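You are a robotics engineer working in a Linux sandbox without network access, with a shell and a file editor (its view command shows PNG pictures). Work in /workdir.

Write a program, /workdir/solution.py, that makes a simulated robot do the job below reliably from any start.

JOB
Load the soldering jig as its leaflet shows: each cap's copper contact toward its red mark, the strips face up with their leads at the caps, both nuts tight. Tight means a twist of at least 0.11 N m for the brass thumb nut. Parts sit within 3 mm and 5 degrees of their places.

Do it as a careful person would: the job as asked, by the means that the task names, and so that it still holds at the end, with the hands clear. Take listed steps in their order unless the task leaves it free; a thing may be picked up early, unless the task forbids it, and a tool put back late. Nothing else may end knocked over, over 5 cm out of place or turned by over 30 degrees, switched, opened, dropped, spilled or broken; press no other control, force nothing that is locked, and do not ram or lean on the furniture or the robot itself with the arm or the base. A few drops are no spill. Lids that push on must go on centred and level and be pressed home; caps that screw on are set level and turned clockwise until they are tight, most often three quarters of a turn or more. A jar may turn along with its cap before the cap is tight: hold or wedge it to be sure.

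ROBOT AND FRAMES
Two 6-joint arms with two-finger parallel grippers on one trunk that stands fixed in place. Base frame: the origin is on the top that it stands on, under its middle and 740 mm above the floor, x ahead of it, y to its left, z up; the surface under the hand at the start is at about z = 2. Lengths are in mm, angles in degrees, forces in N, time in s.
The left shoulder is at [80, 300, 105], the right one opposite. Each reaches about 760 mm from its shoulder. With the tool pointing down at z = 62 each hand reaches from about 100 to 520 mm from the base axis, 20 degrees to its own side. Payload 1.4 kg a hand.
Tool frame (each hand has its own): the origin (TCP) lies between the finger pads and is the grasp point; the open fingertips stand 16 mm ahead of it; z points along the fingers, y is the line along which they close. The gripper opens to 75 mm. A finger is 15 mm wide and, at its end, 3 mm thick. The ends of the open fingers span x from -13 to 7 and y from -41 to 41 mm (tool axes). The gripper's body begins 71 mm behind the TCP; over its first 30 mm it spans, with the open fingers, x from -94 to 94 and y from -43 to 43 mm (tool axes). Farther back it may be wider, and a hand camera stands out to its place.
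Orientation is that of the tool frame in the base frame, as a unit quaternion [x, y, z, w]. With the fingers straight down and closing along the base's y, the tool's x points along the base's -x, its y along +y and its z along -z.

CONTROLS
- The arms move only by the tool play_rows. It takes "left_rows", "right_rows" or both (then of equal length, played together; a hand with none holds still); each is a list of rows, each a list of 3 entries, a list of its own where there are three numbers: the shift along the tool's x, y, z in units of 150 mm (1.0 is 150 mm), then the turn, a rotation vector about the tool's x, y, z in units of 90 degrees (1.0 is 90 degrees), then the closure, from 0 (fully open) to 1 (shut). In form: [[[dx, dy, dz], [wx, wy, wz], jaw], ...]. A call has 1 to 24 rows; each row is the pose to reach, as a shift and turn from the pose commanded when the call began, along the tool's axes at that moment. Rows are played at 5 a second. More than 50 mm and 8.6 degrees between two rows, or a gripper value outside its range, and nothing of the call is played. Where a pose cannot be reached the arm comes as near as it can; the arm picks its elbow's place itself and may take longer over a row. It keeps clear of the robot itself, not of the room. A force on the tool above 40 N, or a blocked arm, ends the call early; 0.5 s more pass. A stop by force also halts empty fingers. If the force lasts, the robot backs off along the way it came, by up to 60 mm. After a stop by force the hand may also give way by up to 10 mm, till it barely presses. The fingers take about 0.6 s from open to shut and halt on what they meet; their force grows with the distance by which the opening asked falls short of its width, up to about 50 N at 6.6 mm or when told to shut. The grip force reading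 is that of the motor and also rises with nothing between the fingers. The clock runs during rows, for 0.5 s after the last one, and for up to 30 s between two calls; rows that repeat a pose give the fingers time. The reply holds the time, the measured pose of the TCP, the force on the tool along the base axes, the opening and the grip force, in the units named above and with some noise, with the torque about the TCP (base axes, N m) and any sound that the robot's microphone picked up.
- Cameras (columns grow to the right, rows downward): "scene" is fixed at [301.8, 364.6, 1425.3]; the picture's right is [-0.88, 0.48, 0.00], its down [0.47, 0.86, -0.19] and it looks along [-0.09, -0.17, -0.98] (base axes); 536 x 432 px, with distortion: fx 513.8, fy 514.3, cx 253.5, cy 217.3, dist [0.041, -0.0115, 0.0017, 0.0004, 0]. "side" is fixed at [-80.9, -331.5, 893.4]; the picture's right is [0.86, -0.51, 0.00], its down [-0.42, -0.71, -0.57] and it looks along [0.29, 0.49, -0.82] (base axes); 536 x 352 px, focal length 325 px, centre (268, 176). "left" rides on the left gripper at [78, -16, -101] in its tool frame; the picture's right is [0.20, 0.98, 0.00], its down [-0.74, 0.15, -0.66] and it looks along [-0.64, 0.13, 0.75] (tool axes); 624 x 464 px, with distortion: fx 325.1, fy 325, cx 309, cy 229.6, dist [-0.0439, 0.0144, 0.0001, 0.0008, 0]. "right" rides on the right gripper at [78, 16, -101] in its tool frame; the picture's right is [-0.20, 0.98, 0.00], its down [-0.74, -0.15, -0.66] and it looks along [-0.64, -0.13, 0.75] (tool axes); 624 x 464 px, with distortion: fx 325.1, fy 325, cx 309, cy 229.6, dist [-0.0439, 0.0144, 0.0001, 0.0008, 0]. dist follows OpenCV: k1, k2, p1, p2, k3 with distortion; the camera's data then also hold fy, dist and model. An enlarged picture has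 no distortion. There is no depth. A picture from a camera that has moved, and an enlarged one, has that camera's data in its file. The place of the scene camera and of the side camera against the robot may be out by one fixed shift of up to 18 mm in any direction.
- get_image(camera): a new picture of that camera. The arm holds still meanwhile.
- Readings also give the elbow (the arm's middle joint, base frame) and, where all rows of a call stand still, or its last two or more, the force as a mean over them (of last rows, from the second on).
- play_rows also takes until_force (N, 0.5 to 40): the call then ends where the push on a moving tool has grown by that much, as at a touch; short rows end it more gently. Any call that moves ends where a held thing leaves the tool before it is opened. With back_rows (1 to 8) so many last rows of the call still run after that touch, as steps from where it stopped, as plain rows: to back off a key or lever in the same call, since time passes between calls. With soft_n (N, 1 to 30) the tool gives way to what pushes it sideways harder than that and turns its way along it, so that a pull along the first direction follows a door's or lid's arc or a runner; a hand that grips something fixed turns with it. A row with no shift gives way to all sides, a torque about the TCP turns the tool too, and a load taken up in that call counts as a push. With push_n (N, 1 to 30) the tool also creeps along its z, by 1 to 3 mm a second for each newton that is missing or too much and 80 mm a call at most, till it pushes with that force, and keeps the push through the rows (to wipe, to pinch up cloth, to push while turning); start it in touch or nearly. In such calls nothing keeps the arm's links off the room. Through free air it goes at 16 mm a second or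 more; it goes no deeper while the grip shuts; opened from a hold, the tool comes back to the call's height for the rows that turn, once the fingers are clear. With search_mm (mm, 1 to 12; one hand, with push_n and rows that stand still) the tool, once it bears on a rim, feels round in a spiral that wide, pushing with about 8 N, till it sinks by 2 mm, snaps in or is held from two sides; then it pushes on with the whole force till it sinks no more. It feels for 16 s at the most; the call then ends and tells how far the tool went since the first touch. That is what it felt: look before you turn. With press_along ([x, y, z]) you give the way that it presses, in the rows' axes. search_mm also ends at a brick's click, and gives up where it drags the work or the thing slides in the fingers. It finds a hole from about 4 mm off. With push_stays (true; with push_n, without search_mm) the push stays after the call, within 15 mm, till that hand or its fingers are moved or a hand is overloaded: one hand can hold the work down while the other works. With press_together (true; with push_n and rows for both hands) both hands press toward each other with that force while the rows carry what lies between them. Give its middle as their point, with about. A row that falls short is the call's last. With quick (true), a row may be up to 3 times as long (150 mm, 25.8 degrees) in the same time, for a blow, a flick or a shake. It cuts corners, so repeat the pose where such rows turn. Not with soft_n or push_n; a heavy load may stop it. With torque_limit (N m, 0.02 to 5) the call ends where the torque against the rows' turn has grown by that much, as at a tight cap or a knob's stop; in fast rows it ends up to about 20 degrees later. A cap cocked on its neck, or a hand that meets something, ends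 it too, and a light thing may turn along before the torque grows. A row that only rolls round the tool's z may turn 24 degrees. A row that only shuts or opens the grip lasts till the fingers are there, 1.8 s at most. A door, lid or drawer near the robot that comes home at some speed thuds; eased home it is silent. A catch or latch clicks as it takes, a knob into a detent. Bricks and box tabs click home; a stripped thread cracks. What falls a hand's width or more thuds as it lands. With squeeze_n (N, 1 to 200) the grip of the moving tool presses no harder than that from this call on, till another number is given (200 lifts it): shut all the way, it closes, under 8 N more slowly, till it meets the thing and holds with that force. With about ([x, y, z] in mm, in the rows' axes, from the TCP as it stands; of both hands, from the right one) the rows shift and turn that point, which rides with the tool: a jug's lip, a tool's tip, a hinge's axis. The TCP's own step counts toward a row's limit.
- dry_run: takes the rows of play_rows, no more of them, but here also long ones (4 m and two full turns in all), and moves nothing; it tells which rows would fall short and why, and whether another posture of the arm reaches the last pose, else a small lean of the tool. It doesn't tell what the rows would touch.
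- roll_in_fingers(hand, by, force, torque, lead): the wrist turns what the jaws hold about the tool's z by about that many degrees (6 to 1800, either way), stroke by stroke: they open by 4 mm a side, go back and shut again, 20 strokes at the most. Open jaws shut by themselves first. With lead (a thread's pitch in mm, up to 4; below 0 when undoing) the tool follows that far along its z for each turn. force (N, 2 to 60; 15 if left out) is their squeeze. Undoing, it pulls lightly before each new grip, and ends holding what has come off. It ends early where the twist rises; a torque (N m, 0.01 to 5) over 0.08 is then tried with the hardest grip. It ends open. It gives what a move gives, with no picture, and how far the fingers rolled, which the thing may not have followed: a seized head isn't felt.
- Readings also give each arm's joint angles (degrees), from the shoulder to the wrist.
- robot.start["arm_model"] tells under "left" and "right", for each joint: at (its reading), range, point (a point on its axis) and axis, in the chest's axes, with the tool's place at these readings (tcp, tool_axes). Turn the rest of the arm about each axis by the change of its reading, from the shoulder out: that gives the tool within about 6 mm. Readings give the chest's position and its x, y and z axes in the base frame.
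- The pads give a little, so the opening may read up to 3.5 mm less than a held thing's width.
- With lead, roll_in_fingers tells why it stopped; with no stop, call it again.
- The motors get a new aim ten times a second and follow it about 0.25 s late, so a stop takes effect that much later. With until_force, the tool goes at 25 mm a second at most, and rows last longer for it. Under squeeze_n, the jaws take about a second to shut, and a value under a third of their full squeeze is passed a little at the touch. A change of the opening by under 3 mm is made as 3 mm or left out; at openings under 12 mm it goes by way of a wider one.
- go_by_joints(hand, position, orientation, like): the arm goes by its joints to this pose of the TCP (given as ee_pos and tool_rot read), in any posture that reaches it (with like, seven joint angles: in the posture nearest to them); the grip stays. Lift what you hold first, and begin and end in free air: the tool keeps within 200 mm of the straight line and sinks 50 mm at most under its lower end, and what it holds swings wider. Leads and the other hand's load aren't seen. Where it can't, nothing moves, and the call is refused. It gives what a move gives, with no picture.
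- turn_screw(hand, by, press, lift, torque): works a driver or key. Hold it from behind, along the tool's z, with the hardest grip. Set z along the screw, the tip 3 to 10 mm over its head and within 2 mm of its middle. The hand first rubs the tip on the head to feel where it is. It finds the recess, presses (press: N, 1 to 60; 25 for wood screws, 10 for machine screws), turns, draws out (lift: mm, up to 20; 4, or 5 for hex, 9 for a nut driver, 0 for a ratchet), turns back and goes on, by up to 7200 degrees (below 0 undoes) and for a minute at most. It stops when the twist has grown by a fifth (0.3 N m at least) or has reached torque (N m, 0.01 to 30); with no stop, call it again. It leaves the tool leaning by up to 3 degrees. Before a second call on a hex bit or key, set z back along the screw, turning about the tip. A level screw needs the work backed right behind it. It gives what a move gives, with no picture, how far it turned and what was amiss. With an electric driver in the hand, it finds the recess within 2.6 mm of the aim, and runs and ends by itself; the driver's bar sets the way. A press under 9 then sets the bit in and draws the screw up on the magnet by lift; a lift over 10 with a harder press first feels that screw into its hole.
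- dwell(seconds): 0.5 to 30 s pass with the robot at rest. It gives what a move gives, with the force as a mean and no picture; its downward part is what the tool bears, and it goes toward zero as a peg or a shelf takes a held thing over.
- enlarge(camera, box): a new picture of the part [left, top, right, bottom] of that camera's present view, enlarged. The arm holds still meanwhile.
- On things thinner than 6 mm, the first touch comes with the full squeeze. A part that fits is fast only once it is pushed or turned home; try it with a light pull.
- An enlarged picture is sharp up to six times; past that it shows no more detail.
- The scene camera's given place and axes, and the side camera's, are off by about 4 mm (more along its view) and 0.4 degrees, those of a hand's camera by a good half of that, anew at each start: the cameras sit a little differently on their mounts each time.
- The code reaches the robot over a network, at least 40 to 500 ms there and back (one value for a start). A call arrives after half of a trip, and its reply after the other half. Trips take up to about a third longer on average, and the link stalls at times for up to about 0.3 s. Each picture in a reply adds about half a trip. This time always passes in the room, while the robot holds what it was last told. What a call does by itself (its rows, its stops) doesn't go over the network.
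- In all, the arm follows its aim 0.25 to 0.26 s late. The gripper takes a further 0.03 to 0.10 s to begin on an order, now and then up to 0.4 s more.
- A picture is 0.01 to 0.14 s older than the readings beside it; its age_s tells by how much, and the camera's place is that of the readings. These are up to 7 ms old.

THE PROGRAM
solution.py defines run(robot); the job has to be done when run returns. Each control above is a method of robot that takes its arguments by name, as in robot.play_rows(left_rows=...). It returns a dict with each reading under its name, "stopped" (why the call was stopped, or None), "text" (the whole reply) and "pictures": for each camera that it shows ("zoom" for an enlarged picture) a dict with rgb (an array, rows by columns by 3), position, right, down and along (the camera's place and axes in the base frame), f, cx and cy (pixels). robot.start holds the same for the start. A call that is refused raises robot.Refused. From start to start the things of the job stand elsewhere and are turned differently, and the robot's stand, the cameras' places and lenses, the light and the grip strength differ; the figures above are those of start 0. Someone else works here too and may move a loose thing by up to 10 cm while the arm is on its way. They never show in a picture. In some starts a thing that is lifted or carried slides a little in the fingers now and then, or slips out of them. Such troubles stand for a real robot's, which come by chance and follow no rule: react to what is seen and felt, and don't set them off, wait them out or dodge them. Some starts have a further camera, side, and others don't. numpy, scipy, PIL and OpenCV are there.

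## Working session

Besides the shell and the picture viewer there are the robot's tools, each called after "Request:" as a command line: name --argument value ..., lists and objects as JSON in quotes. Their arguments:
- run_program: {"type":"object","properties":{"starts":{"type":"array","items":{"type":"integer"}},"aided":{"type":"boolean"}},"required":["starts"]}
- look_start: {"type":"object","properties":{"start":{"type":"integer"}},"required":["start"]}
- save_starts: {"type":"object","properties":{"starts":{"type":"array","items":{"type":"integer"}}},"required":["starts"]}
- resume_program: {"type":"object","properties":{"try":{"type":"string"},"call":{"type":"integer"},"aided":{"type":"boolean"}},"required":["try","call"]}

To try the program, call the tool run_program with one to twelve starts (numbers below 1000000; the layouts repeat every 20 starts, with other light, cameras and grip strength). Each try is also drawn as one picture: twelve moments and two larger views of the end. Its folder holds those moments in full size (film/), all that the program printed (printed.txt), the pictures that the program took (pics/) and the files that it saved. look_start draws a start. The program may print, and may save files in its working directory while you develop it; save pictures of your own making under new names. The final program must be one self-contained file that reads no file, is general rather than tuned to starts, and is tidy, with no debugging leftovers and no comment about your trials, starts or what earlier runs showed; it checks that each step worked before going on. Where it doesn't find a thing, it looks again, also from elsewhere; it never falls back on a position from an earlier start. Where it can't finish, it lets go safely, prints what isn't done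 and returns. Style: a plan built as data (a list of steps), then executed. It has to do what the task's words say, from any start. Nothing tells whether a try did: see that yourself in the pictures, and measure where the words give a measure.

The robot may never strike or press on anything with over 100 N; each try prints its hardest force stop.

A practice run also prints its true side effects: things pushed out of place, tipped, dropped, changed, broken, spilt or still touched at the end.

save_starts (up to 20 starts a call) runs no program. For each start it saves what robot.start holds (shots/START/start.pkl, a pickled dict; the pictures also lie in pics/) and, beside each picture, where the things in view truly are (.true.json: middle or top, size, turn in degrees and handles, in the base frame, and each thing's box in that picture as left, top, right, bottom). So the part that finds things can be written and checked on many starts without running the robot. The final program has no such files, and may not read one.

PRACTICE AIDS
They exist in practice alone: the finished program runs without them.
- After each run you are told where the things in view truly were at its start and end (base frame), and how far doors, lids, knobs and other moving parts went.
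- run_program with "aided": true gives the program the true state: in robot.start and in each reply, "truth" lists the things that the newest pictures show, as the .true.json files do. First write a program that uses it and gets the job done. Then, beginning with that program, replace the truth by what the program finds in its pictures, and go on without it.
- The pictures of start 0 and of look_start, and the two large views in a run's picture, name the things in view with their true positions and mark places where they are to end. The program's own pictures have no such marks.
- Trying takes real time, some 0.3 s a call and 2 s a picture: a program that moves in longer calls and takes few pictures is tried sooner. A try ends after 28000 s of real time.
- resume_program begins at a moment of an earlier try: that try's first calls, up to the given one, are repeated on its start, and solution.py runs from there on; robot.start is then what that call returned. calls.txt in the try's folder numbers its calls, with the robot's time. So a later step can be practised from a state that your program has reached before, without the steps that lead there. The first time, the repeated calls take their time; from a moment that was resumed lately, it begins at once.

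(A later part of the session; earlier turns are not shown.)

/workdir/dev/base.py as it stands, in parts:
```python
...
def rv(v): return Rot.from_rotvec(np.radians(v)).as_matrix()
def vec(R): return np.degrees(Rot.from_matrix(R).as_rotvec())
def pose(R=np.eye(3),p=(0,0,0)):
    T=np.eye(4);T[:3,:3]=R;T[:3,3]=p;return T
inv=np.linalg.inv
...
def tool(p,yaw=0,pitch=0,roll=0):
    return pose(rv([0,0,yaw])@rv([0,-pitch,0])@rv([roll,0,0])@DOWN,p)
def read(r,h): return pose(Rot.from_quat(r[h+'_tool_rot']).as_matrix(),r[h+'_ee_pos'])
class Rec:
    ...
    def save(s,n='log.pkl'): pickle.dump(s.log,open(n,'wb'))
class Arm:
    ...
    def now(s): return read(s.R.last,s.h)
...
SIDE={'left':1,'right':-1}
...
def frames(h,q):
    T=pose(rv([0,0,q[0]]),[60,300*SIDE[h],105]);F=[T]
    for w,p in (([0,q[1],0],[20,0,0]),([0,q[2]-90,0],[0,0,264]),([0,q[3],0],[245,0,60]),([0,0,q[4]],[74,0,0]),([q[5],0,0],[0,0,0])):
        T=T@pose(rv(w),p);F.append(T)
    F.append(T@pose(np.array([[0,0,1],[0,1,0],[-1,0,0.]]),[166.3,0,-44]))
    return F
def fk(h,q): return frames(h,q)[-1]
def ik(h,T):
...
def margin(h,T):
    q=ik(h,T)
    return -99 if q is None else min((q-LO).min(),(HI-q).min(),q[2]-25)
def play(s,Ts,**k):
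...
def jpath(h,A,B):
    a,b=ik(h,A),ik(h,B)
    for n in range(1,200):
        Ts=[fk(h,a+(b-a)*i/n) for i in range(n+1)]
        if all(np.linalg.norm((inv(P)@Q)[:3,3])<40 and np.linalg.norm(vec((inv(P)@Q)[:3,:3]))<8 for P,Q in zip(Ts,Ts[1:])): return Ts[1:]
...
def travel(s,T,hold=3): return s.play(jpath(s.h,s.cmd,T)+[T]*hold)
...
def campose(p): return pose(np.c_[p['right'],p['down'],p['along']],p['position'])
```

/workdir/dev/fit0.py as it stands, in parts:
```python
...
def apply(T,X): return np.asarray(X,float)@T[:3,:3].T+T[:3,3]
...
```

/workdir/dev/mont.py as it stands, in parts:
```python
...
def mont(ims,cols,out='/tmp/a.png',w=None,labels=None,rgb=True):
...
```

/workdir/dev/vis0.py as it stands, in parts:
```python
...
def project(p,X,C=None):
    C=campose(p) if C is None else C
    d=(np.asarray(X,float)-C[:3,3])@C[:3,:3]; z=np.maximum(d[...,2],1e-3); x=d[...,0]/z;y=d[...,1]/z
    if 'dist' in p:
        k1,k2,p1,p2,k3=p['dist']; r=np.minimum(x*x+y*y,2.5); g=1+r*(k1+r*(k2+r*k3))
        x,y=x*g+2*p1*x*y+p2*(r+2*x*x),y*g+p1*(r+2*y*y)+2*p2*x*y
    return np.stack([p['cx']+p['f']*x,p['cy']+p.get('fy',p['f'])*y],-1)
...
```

View /tmp/a.png

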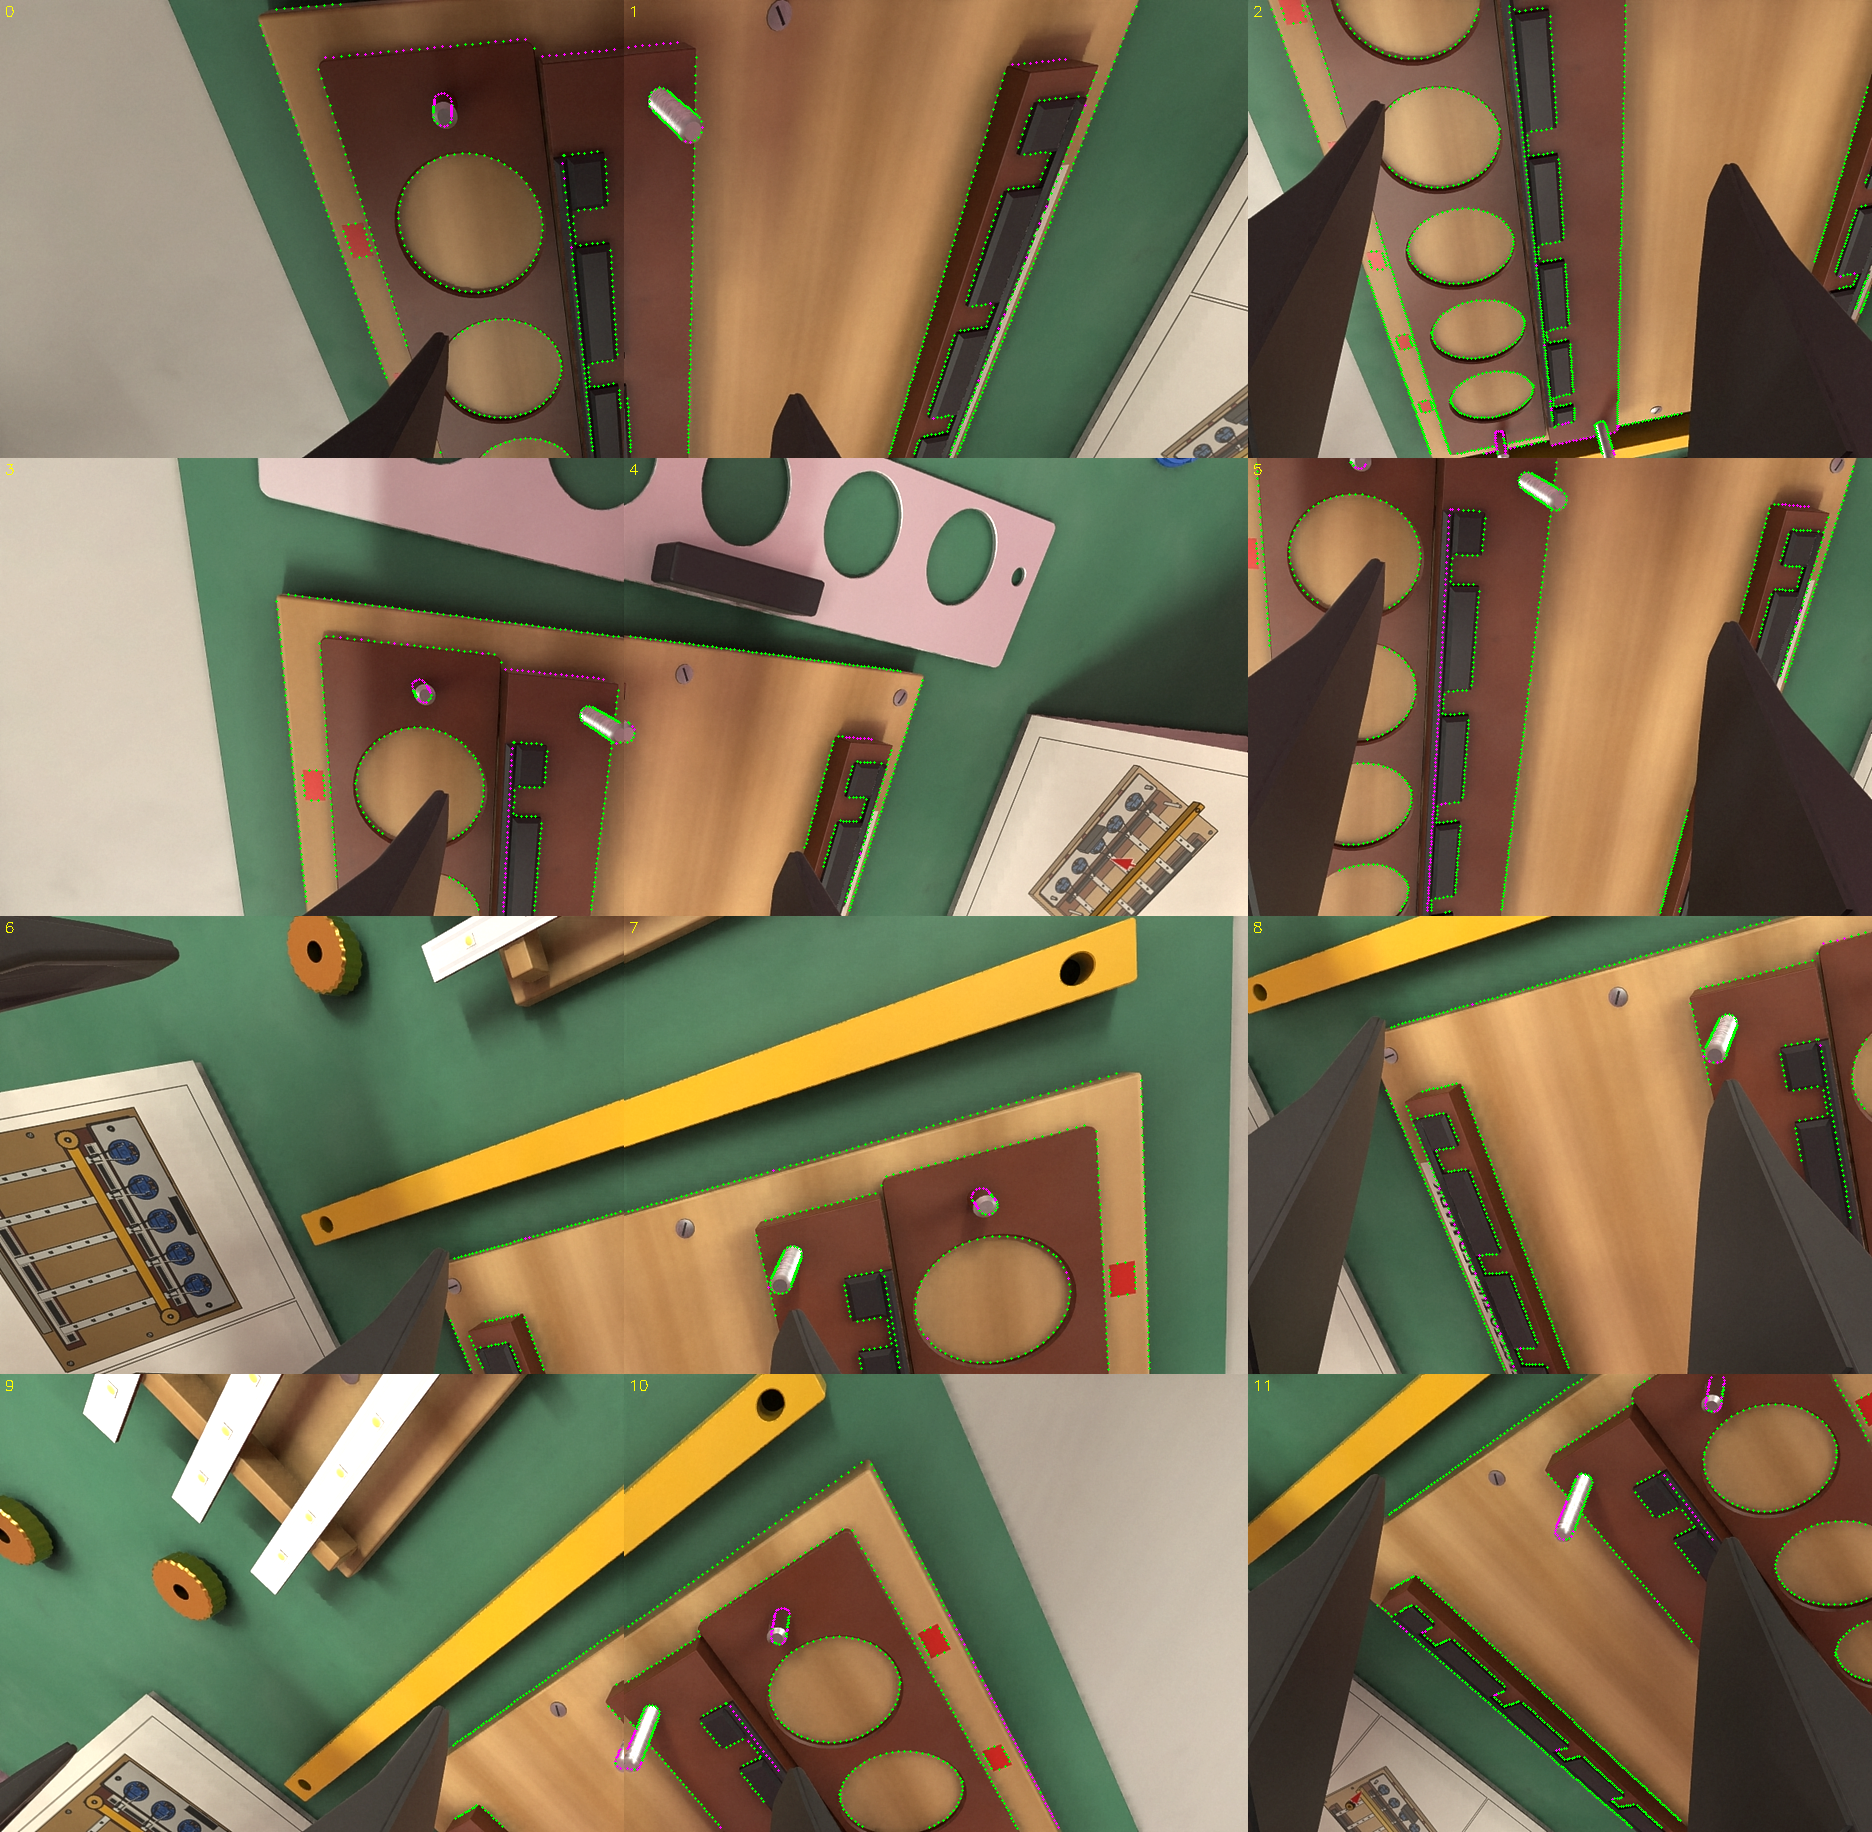

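```bash
cd /workdir && cat > /tmp/k2.py <<'E'
for f in 'base mont vis0 fit0 jig0 ba'.split(): exec(open(f'dev/{f}.py').read())
from scipy.optimize import least_squares
looks,P=pickle.load(open('/tmp/looks2.pkl','rb'))
B=jig(P)
for L in looks:
    L['T'],info=fit(L['pics'],B,L['T'],(30,30,30,8,8,8),reaches=(3,2,2))
    for p in L['pics']: p.pop('log',0)
log=pickle.load(open('runs/005_start11/log.pkl','rb'))
D=[]
for L in looks:
    h=L['h']; C=campose(L['pics'][0]); X=inv(read(log[0][2],h))@campose(log[0][2]['pictures'][h])
    D.append(dict(h=h,C=C,T=L['T'],X=X,R=read(L['r'],h),q=ik(h,read(L['r'],h))))
    print(h,(inv(D[-1]['R'])@C)[:3,3],vec((inv(X)@inv(D[-1]['R'])@C)[:3,:3]))
pickle.dump(D,open('/tmp/D.pkl','wb'))
E
python3 /tmp/k2.py | awk 'NR%4==0'
cat > /tmp/k3.py <<'E'
for f in 'base vis0 fit0'.split(): exec(open(f'dev/{f}.py').read())
from scipy.optimize import least_squares
D=pickle.load(open('/tmp/D.pkl','rb'))
AX=[2,1,1,1,2,0]
def grav(h,q):
    F=frames(h,q); ms=[(1,1.4,[0,0,132]),(2,1.0,[122,0,50]),(3,.45,[60,0,0]),(4,.4,[35,0,0]),(5,.7,[75,0,0]),(6,.1,[78,-16*SIDE[h],-101])]
    return np.array([sum(np.cross(apply(F[k],c)-F[j][:3,3],[0,0,-9.81*m])@F[j][:3,AX[j]] for k,m,c in ms if k>=j)/1000 for j in range(6)])
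for h in SIDE:
  S=[d for d in D if d['h']==h]
  for i,d in enumerate(S): d['g']=grav(h,d['q']); d['s']=np.sign(d['q']-S[i-1]['q']) if i else np.zeros(6)
  for mode in range(5):
    def res(x,show=False):
        J=pose(rv(x[3:6]),np.array([260,-5,0])+x[:3]); out=[]
        for d in S:
            dq=x[6:12]+(x[18:24]*d['g'] if mode>0 else 0)+(x[24:30]*d['s'] if mode in(2,4) else 0)+(x[30:36]*np.tanh(d['g']/.05) if mode>2 else 0)
            X=inv(d['R'])@d['C']
            M=fk(h,d['q']+dq)@pose(rv(x[15:18]),x[12:15]); Tt=J@inv(d['T'])@d['R']
            out.append(np.r_[M[:3,3]-Tt[:3,3],vec(M[:3,:3]@Tt[:3,:3].T)*3])
        if show: return np.array(out)/[1,1,1,3,3,3]
        return np.r_[np.ravel(out),x*np.r_[[.01]*2,1,10,10,.1,[.05]*6,[.1]*3,[.3]*3,[.05]*18]]
    x=least_squares(res,np.zeros(36)).x; r=res(x,1)
    print(h,mode,'rms',r.std(0)); print('   J',x[:6],'off',x[6:12],'cam',x[12:18]);print('   flex',x[18:24],'lash',x[24:30],'gl',x[30:36])
E
python3 /tmp/k3.py
```

```text
left [  77.06  -15.5  -100.54] [0.12 0.03 0.04]
left [  78.31  -16.96 -100.09] [ 0.01 -0.1  -0.1 ]
left [  77.68  -15.6  -100.34] [ 0.05 -0.12  0.03]
left [ 77.8  -16.92 -99.94] [ 0.03 -0.08 -0.06]
left [ 77.3  -16.17 -99.6 ] [-0.04 -0.13 -0.04]
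left [  78.74  -16.82 -100.18] [ 0.08 -0.12 -0.04]
right [  77.88   16.54 -100.75] [-0.01  0.02 -0.02]
right [  78.43   16.42 -100.92] [-0.14  0.05 -0.04]
right [  78.18   16.45 -100.21] [-0.11 -0.02 -0.02]
right [  78.23   15.75 -100.72] [-0.1   0.13 -0.05]
right [  78.34   16.44 -100.53] [-0.06  0.08  0.01]
right [  78.05   16.66 -100.79] [-0.05 -0.03 -0.02]
left 0 rms [0.59 0.67 0.89 0.18 0.15 0.17]
   J [ 2.5  -5.06  0.27 -0.19  0.25 -0.02] off [ 0.3   0.37  0.32 -1.62  0.2   1.22] cam [ 0.96 -0.14 -2.14 -0.   -0.38  0.05]
   flex [0. 0. 0. 0. 0. 0.] lash [0. 0. 0. 0. 0. 0.] gl [0. 0. 0. 0. 0. 0.]
left 1 rms [0.61 0.55 0.82 0.13 0.13 0.16]
   J [ 1.56 -4.01  0.07 -0.15  0.22 -0.01] off [ 0.26 -0.48  1.34 -1.59  0.31  1.17] cam [ 1.1  -0.49 -1.17  0.1  -0.2   0.07]
   flex [ 0.    0.06 -0.14  0.69  0.44  3.27] lash [0. 0. 0. 0. 0. 0.] gl [0. 0. 0. 0. 0. 0.]
left 2 rms [0.4  0.47 0.81 0.13 0.12 0.09]
   J [ 1.84 -4.76 -0.01 -0.15  0.2   0.01] off [ 0.21 -0.25  1.3  -1.76  0.34  1.06] cam [ 1.16 -0.66 -2.09  0.12 -0.22  0.09]
   flex [-0.    0.05 -0.14  0.7   0.27  1.62] lash [-0.11 -0.04 -0.02  0.01 -0.03 -0.1 ] gl [0. 0. 0. 0. 0. 0.]
left 3 rms [0.61 0.55 0.81 0.13 0.13 0.16]
   J [ 1.52 -4.02  0.08 -0.16  0.22 -0.  ] off [ 0.25 -0.25  0.67 -1.6   0.31  1.16] cam [ 1.12 -0.48 -1.18  0.09 -0.19  0.07]
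   flex [ 0.    0.06 -0.14  0.65  0.18  7.82] lash [-0.  0. -0. -0. -0.  0.] gl [ 0.   -0.25  0.67  0.02  0.08 -0.27]
left 4 rms [0.4  0.46 0.81 0.12 0.11 0.09]
   J [ 1.8  -4.8   0.   -0.16  0.21  0.03] off [ 0.21 -0.14  0.67 -1.77  0.34  1.04] cam [ 1.21 -0.65 -2.09  0.12 -0.2   0.08]
   flex [ 0.    0.05 -0.14  0.66 -0.12  3.25] lash [-0.11 -0.05 -0.02  0.01 -0.01 -0.1 ] gl [ 0.   -0.14  0.67  0.02  0.13 -0.1 ]
right 0 rms [0.75 0.71 0.89 0.18 0.22 0.13]
   J [-7.95 -1.67  0.23  0.23  0.26 -0.14] off [-0.82  0.21  1.31 -0.45  2.24  2.13] cam [ 2.91  1.02 -7.76 -0.08 -0.08 -0.03]
   flex [0. 0. 0. 0. 0. 0.] lash [0. 0. 0. 0. 0. 0.] gl [0. 0. 0. 0. 0. 0.]
right 1 rms [0.66 0.6  0.83 0.11 0.15 0.11]
   J [-7.21 -1.93  0.22  0.18  0.23 -0.08] off [-0.9  -0.19 -1.49 -0.05  2.19  1.99] cam [ 3.12  1.19 -5.73 -0.12  0.06 -0.05]
   flex [0.   0.05 0.43 0.41 0.34 1.68] lash [0. 0. 0. 0. 0. 0.] gl [0. 0. 0. 0. 0. 0.]
right 2 rms [0.54 0.49 0.82 0.1  0.14 0.1 ]
   J [-6.6  -1.37  0.29  0.19  0.24 -0.07] off [-0.91  0.14 -1.8  -0.07  2.23  1.96] cam [ 3.14  1.22 -6.23 -0.11  0.02 -0.05]
   flex [0.   0.03 0.45 0.31 0.11 0.2 ] lash [-0.09 -0.02 -0.01 -0.01 -0.06 -0.09] gl [0. 0. 0. 0. 0. 0.]
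right 3 rms [0.67 0.61 0.83 0.1  0.14 0.11]
   J [-7.27 -1.94  0.23  0.18  0.24 -0.09] off [-0.9  -0.11 -0.75 -0.04  2.2   2.  ] cam [ 3.12  1.17 -5.72 -0.12  0.06 -0.04]
   flex [0.   0.05 0.43 0.3  0.12 0.1 ] lash [-0.  0.  0.  0. -0. -0.] gl [ 0.   -0.11 -0.75  0.03  0.07  0.09]
right 4 rms [0.54 0.49 0.82 0.1  0.13 0.1 ]
   J [-6.62 -1.4   0.29  0.19  0.24 -0.07] off [-0.91  0.06 -0.89 -0.08  2.23  1.95] cam [ 3.16  1.21 -6.24 -0.11  0.03 -0.05]
   flex [-0.    0.03  0.45  0.33 -0.02  0.99] lash [-0.09 -0.02 -0.01 -0.01 -0.05 -0.09] gl [ 0.    0.06 -0.89 -0.01  0.05 -0.05]
```

```bash
cd /workdir && cat >> dev/base.py <<'E'
def jaws(s,w,**k):
    s.jaw=float(np.clip(1-w/75,0,1)); return s.play([s.cmd]*5,**k)
Arm.jaws=jaws
def zoomat(R,cam,p,X,half):
    u,v=project(p,X); H,W=p['rgb'].shape[:2]; hw=half*W/H
    u=np.clip(u,hw,W-hw);v=np.clip(v,half,H-half)
    return R.enlarge(camera=cam,box=[int(u-hw),int(v-half),int(u+hw),int(v+half)])['pictures']['zoom']
E
cat > dev/e3.py <<'E'
def run(robot):
    R=Rec(robot); rng=np.random.default_rng(2); L=Arm(R,'left'); Q=Arm(R,'right'); A={'left':L,'right':Q}
    X={h:inv(read(robot.start,h))@campose(robot.start['pictures'][h]) for h in SIDE}
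    def note(x): R.log.append(('note',x,{},0))
    try:
        note('own')
        for w in (75,50,30,12,0):
            for h in SIDE:
                A[h].jaws(w); p=R.get_image(camera=h)['pictures'][h]; T=A[h].now()
                for s in (1,-1): zoomat(R,h,p,apply(T,[0,s*w/2,10]),39)
        L.jaws(30);Q.jaws(75)
        note('fingers')
        Q.travel(tool([300,-110,115],90,35))
        for yaw,pitch in ((0,0),(-90,0),(-45,0),(45,0),(70,0)):
            T=tool([300,40,150],yaw,pitch); print(margin('left',T)); L.travel(T,8)
            p=R.get_image(camera='right')['pictures']['right']; zoomat(R,'right',p,apply(T,[-20,0,-30]),100); zoomat(R,'right',p,apply(T,[0,0,0]),50)
        Q.travel(tool([300,-300,130])); L.jaws(75)
        for name,h,c,half,n in (('cap','left',[256,280,8],75,6),('plate','left',[362,194,5],130,5),('nut','right',[447,-288,9],50,3),('bar','right',[363,-199,9],130,4),('strip','right',[309,-295,25],130,6)):
            note(name); k=0; a=A[h]
            while k<n:
                T=tool(np.array(c)+[rng.uniform(-90,90),rng.uniform(-70,70),0],rng.uniform(-130,130),rng.uniform(-25,40),rng.uniform(-25,25)); T[2,3]=rng.uniform(60,90)+(name=='strip')*15
                if margin(h,T)<3: continue
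                C=T@X[h]; d=apply(inv(C),c); 
                if abs(d[0]/d[2])>.25 or not -.5<d[1]/d[2]<-.2: continue
                P=jpath(h,a.cmd,T)
                if min(p[2,3] for p in P)<55 or max((p@[-94,0,-71,1])[0] for p in P)>520: continue
                a.travel(T,8); p=R.get_image(camera=h)['pictures'][h]; zoomat(R,h,p,c,half); k+=1
                if name=='strip': zoomat(R,h,p,[240,-295,25],60)
                if name in('plate','bar'): zoomat(R,h,p,np.array(c)+[-138,0,0],50); zoomat(R,h,p,np.array(c)+[138,0,0],50)
            if name=='plate': L.travel(tool([300,300,130]))
    finally: R.save()
E
cat dev/base.py dev/vis0.py dev/fit0.py dev/e3.py > solution.py
```

```text
(no output)
```

Request:
run_program --starts '[11]'

```text
start 11: the program ran to its end; ended at 235 s after 168 calls; force stops 0; side effects: none; picture: runs/006_start11/film.png
truly, at the start (base frame, mm): blue switch cap middle [256.0, 280.0, 8.0], turned 42.0 degrees; short led strip middle [309.0, -264.0, 27.0], turned 180.0 degrees; blue switch cap middle [257.0, 356.0, 8.0], turned 108.0 degrees; short led strip middle [309.0, -295.0, 27.0], turned 180.0 degrees; blue switch cap middle [333.0, 295.0, 8.0], turned 29.0 degrees; short led strip middle [309.0, -326.0, 27.0], turned 180.0 degrees; blue switch cap middle [327.0, 386.0, 8.0], turned 67.0 degrees; short led strip middle [309.0, -357.0, 27.0], turned 180.0 degrees; blue switch cap middle [563.0, 265.0, 8.0], turned -157.0 degrees; short led strip middle [309.0, -388.0, 27.0], turned 180.0 degrees; keeper plate middle [362.0, 194.0, 13.0], turned -4.0 degrees; pressure bar middle [363.0, -199.0, 9.0], turned 0.0 degrees; brass thumb nut middle [447.0, -288.0, 9.0], turned 63.0 degrees; brass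 thumb nut middle [498.0, -352.0, 9.0], turned 111.0 degrees; scrap tray middle [315.0, -570.0, 16.0], turned -87.0 degrees; jig leaflet middle [633.0, -72.0, 135.0], turned -90.0 degrees
truly, at the end (base frame, mm): blue switch cap middle [256.0, 280.0, 8.0], turned 42.0 degrees; short led strip middle [309.0, -264.0, 27.0], turned 180.0 degrees; blue switch cap middle [257.0, 356.0, 8.0], turned 108.0 degrees; short led strip middle [307.0, -302.0, 27.0], turned 170.0 degrees; blue switch cap middle [333.0, 295.0, 8.0], turned 29.0 degrees; short led strip middle [309.0, -326.0, 27.0], turned 180.0 degrees; blue switch cap middle [327.0, 386.0, 8.0], turned 67.0 degrees; short led strip middle [309.0, -357.0, 27.0], turned 180.0 degrees; blue switch cap middle [563.0, 265.0, 8.0], turned -157.0 degrees; short led strip middle [309.0, -388.0, 27.0], turned 180.0 degrees; keeper plate middle [362.0, 194.0, 13.0], turned -4.0 degrees; pressure bar middle [363.0, -199.0, 9.0], turned 0.0 degrees; brass thumb nut middle [447.0, -288.0, 9.0], turned 63.0 degrees; brass thumb nut middle [498.0, -352.0, 9.0], turned 111.0 degrees; scrap tray middle [315.0, -570.0, 16.0], turned -87.0 degrees; carton of jig spares middle [580.0, 580.0, 50.0], turned -87.0 degrees
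0.5741400502873262
0.27802288217664284
-1.2243801711073274
3.6976322421606085
5.035533457868709
```

```bash
cd /workdir && cat > dev/l6.py <<'E'
log=pickle.load(open('runs/006_start11/log.pkl','rb'))
G={};cur=None
for i,(n,k,r,t) in enumerate(log):
    if n=='note': cur=G.setdefault(k,[])
    if n=='play_rows': last=r
    if n=='get_image': cur.append(dict(h=k['camera'],r=last,pics=[r['pictures'][k['camera']]]))
    if n=='enlarge': cur[-1]['pics'].append(r['pictures']['zoom'])
br=lambda im,g=1.6:np.clip(im*g,0,255).astype(np.uint8)
E
cat > /tmp/k.py <<'E'
for f in 'base mont vis0 fit0 jig0 ba l6'.split(): exec(open(f'dev/{f}.py').read())
mont([br(p['rgb'],2) for L in G['fingers'] for p in L['pics'][1:]],4,w=480)
mont([br(p['rgb']) for L in G['own'] if L['h']=='left' for p in L['pics']],5,'/tmp/b.png',w=380)
mont([br(L['pics'][1]['rgb']) for L in G['cap']+G['nut']],3,'/tmp/c.png',w=624)
print([L['r']['left_gripper_width'] for L in G['own']])
E
python3 /tmp/k.py
```

```text
[74.9, 74.9, 50.0, 50.0, 30.1, 30.1, 11.9, 11.9, 0.0, 0.0]
```

View /tmp/a.png

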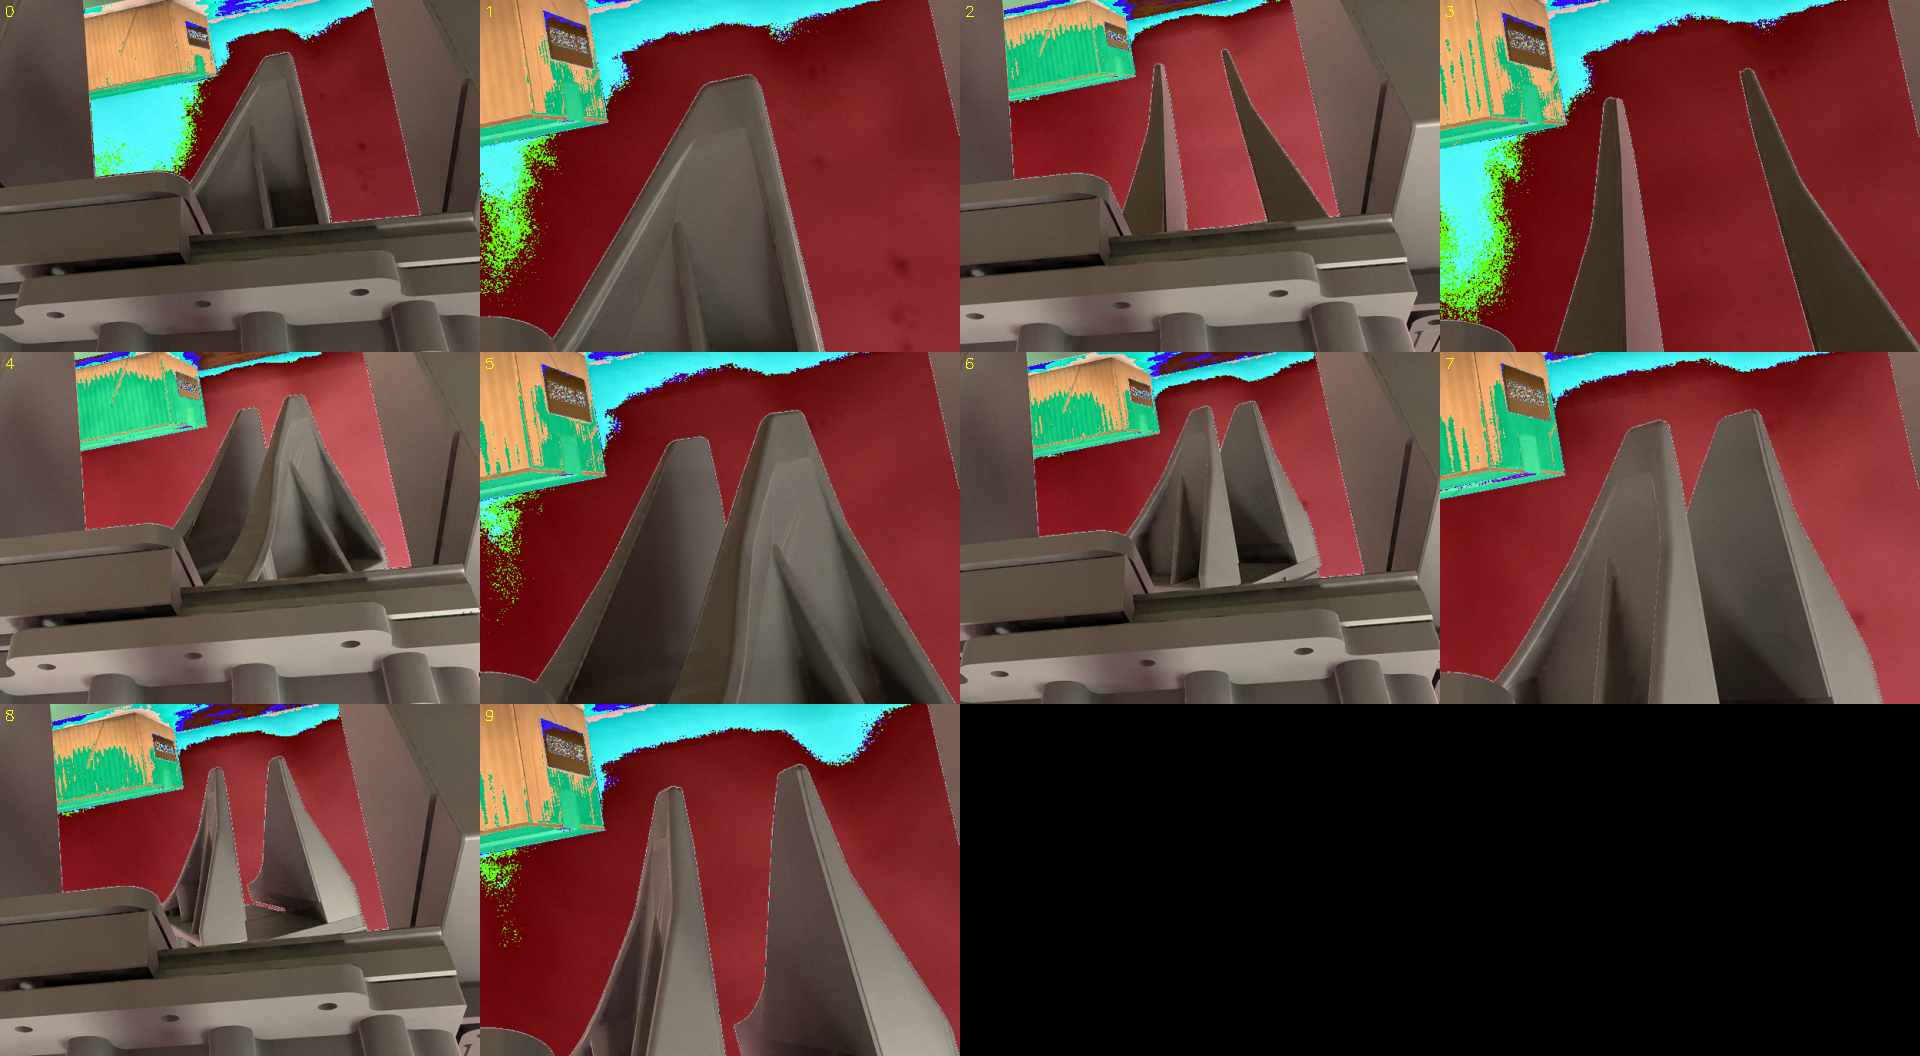

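View /tmp/b.png

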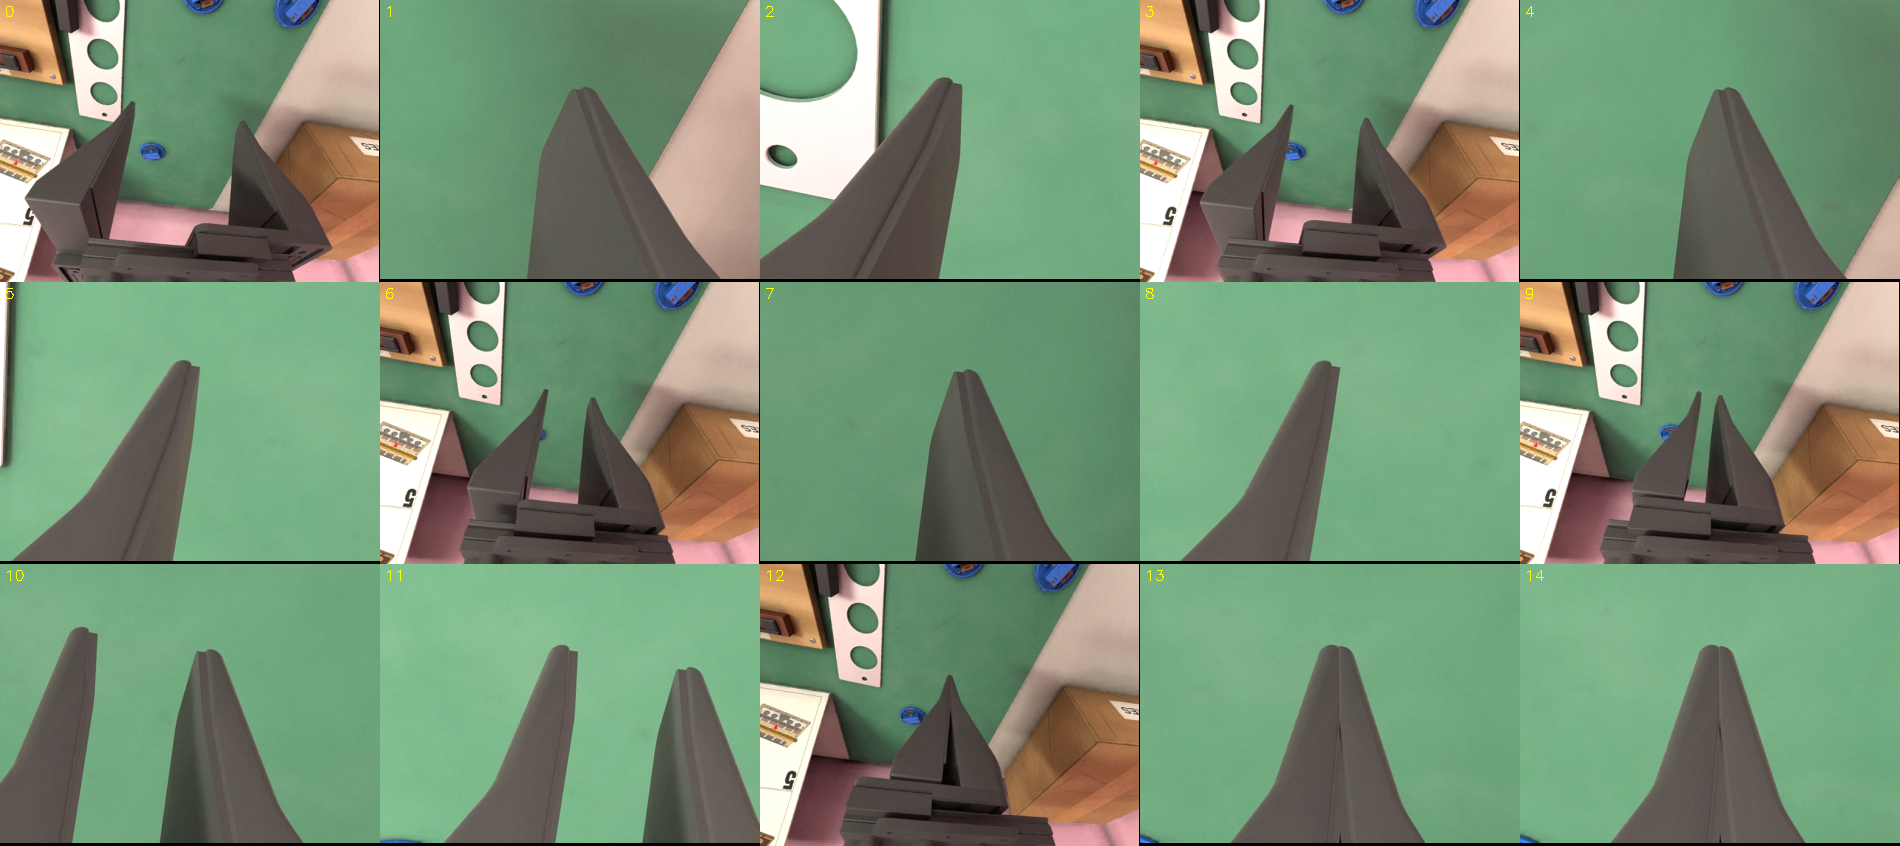

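View /tmp/c.png

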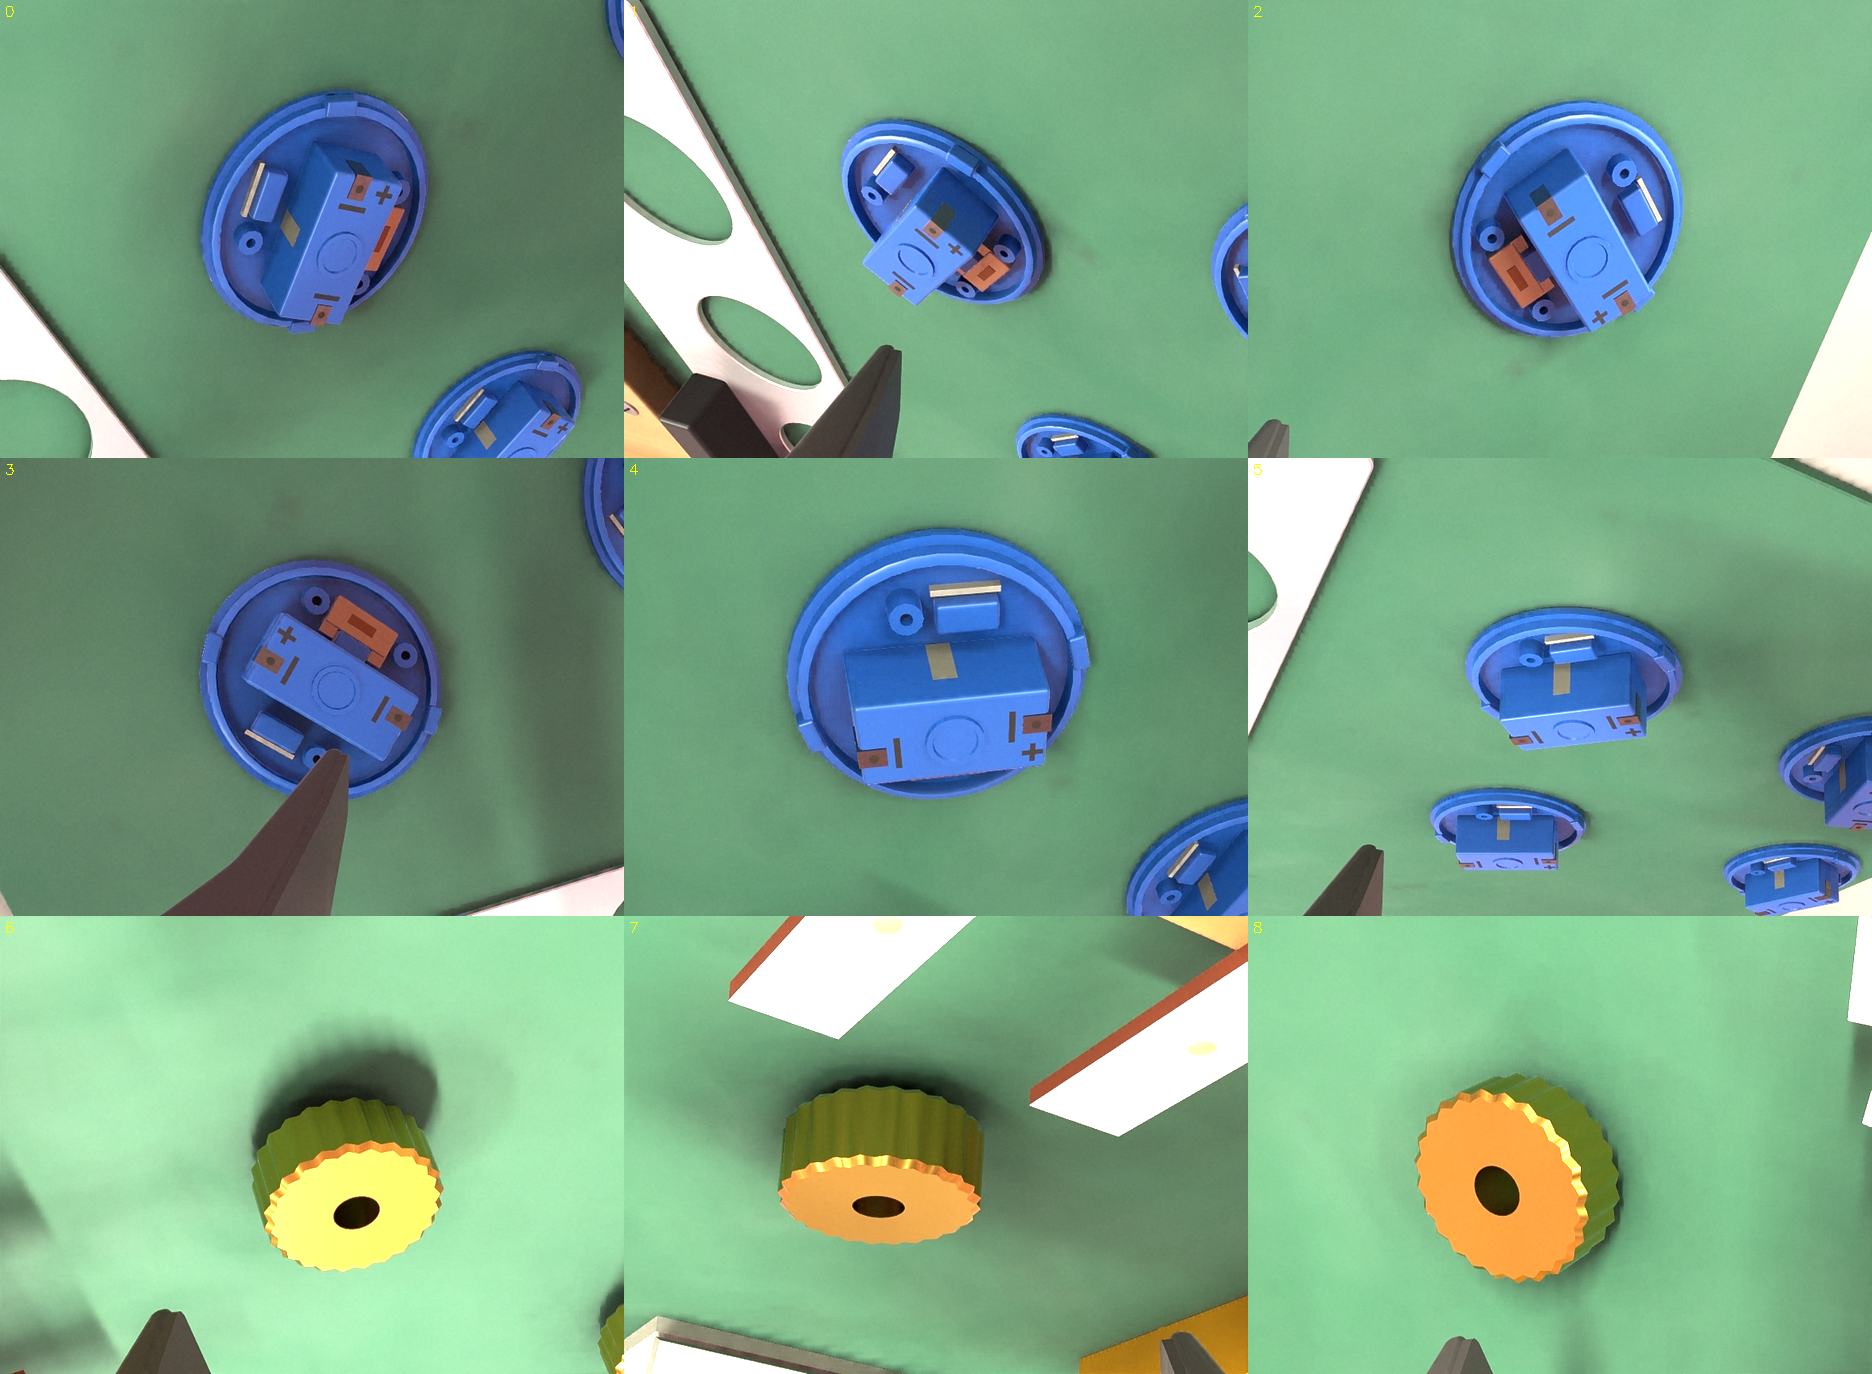

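```bash
cd /workdir && sed -i 's/np.clip(im\*g,0,255)/np.clip(im*float(g),0,255)/' dev/l6.py && cat > /tmp/k.py <<'E'
for f in 'base mont vis0 fit0 jig0 ba l6'.split(): exec(open(f'dev/{f}.py').read())
mont([br(p['rgb'],1.1) for L in G['strip'] for p in L['pics'][1:]],4,w=480)
mont([br(p['rgb'],1.2) for L in G['plate'][:3]+G['bar'][:2] for p in L['pics'][1:]],5,'/tmp/b.png',w=390)
E
python3 /tmp/k.py
```

```text
(no output)
```

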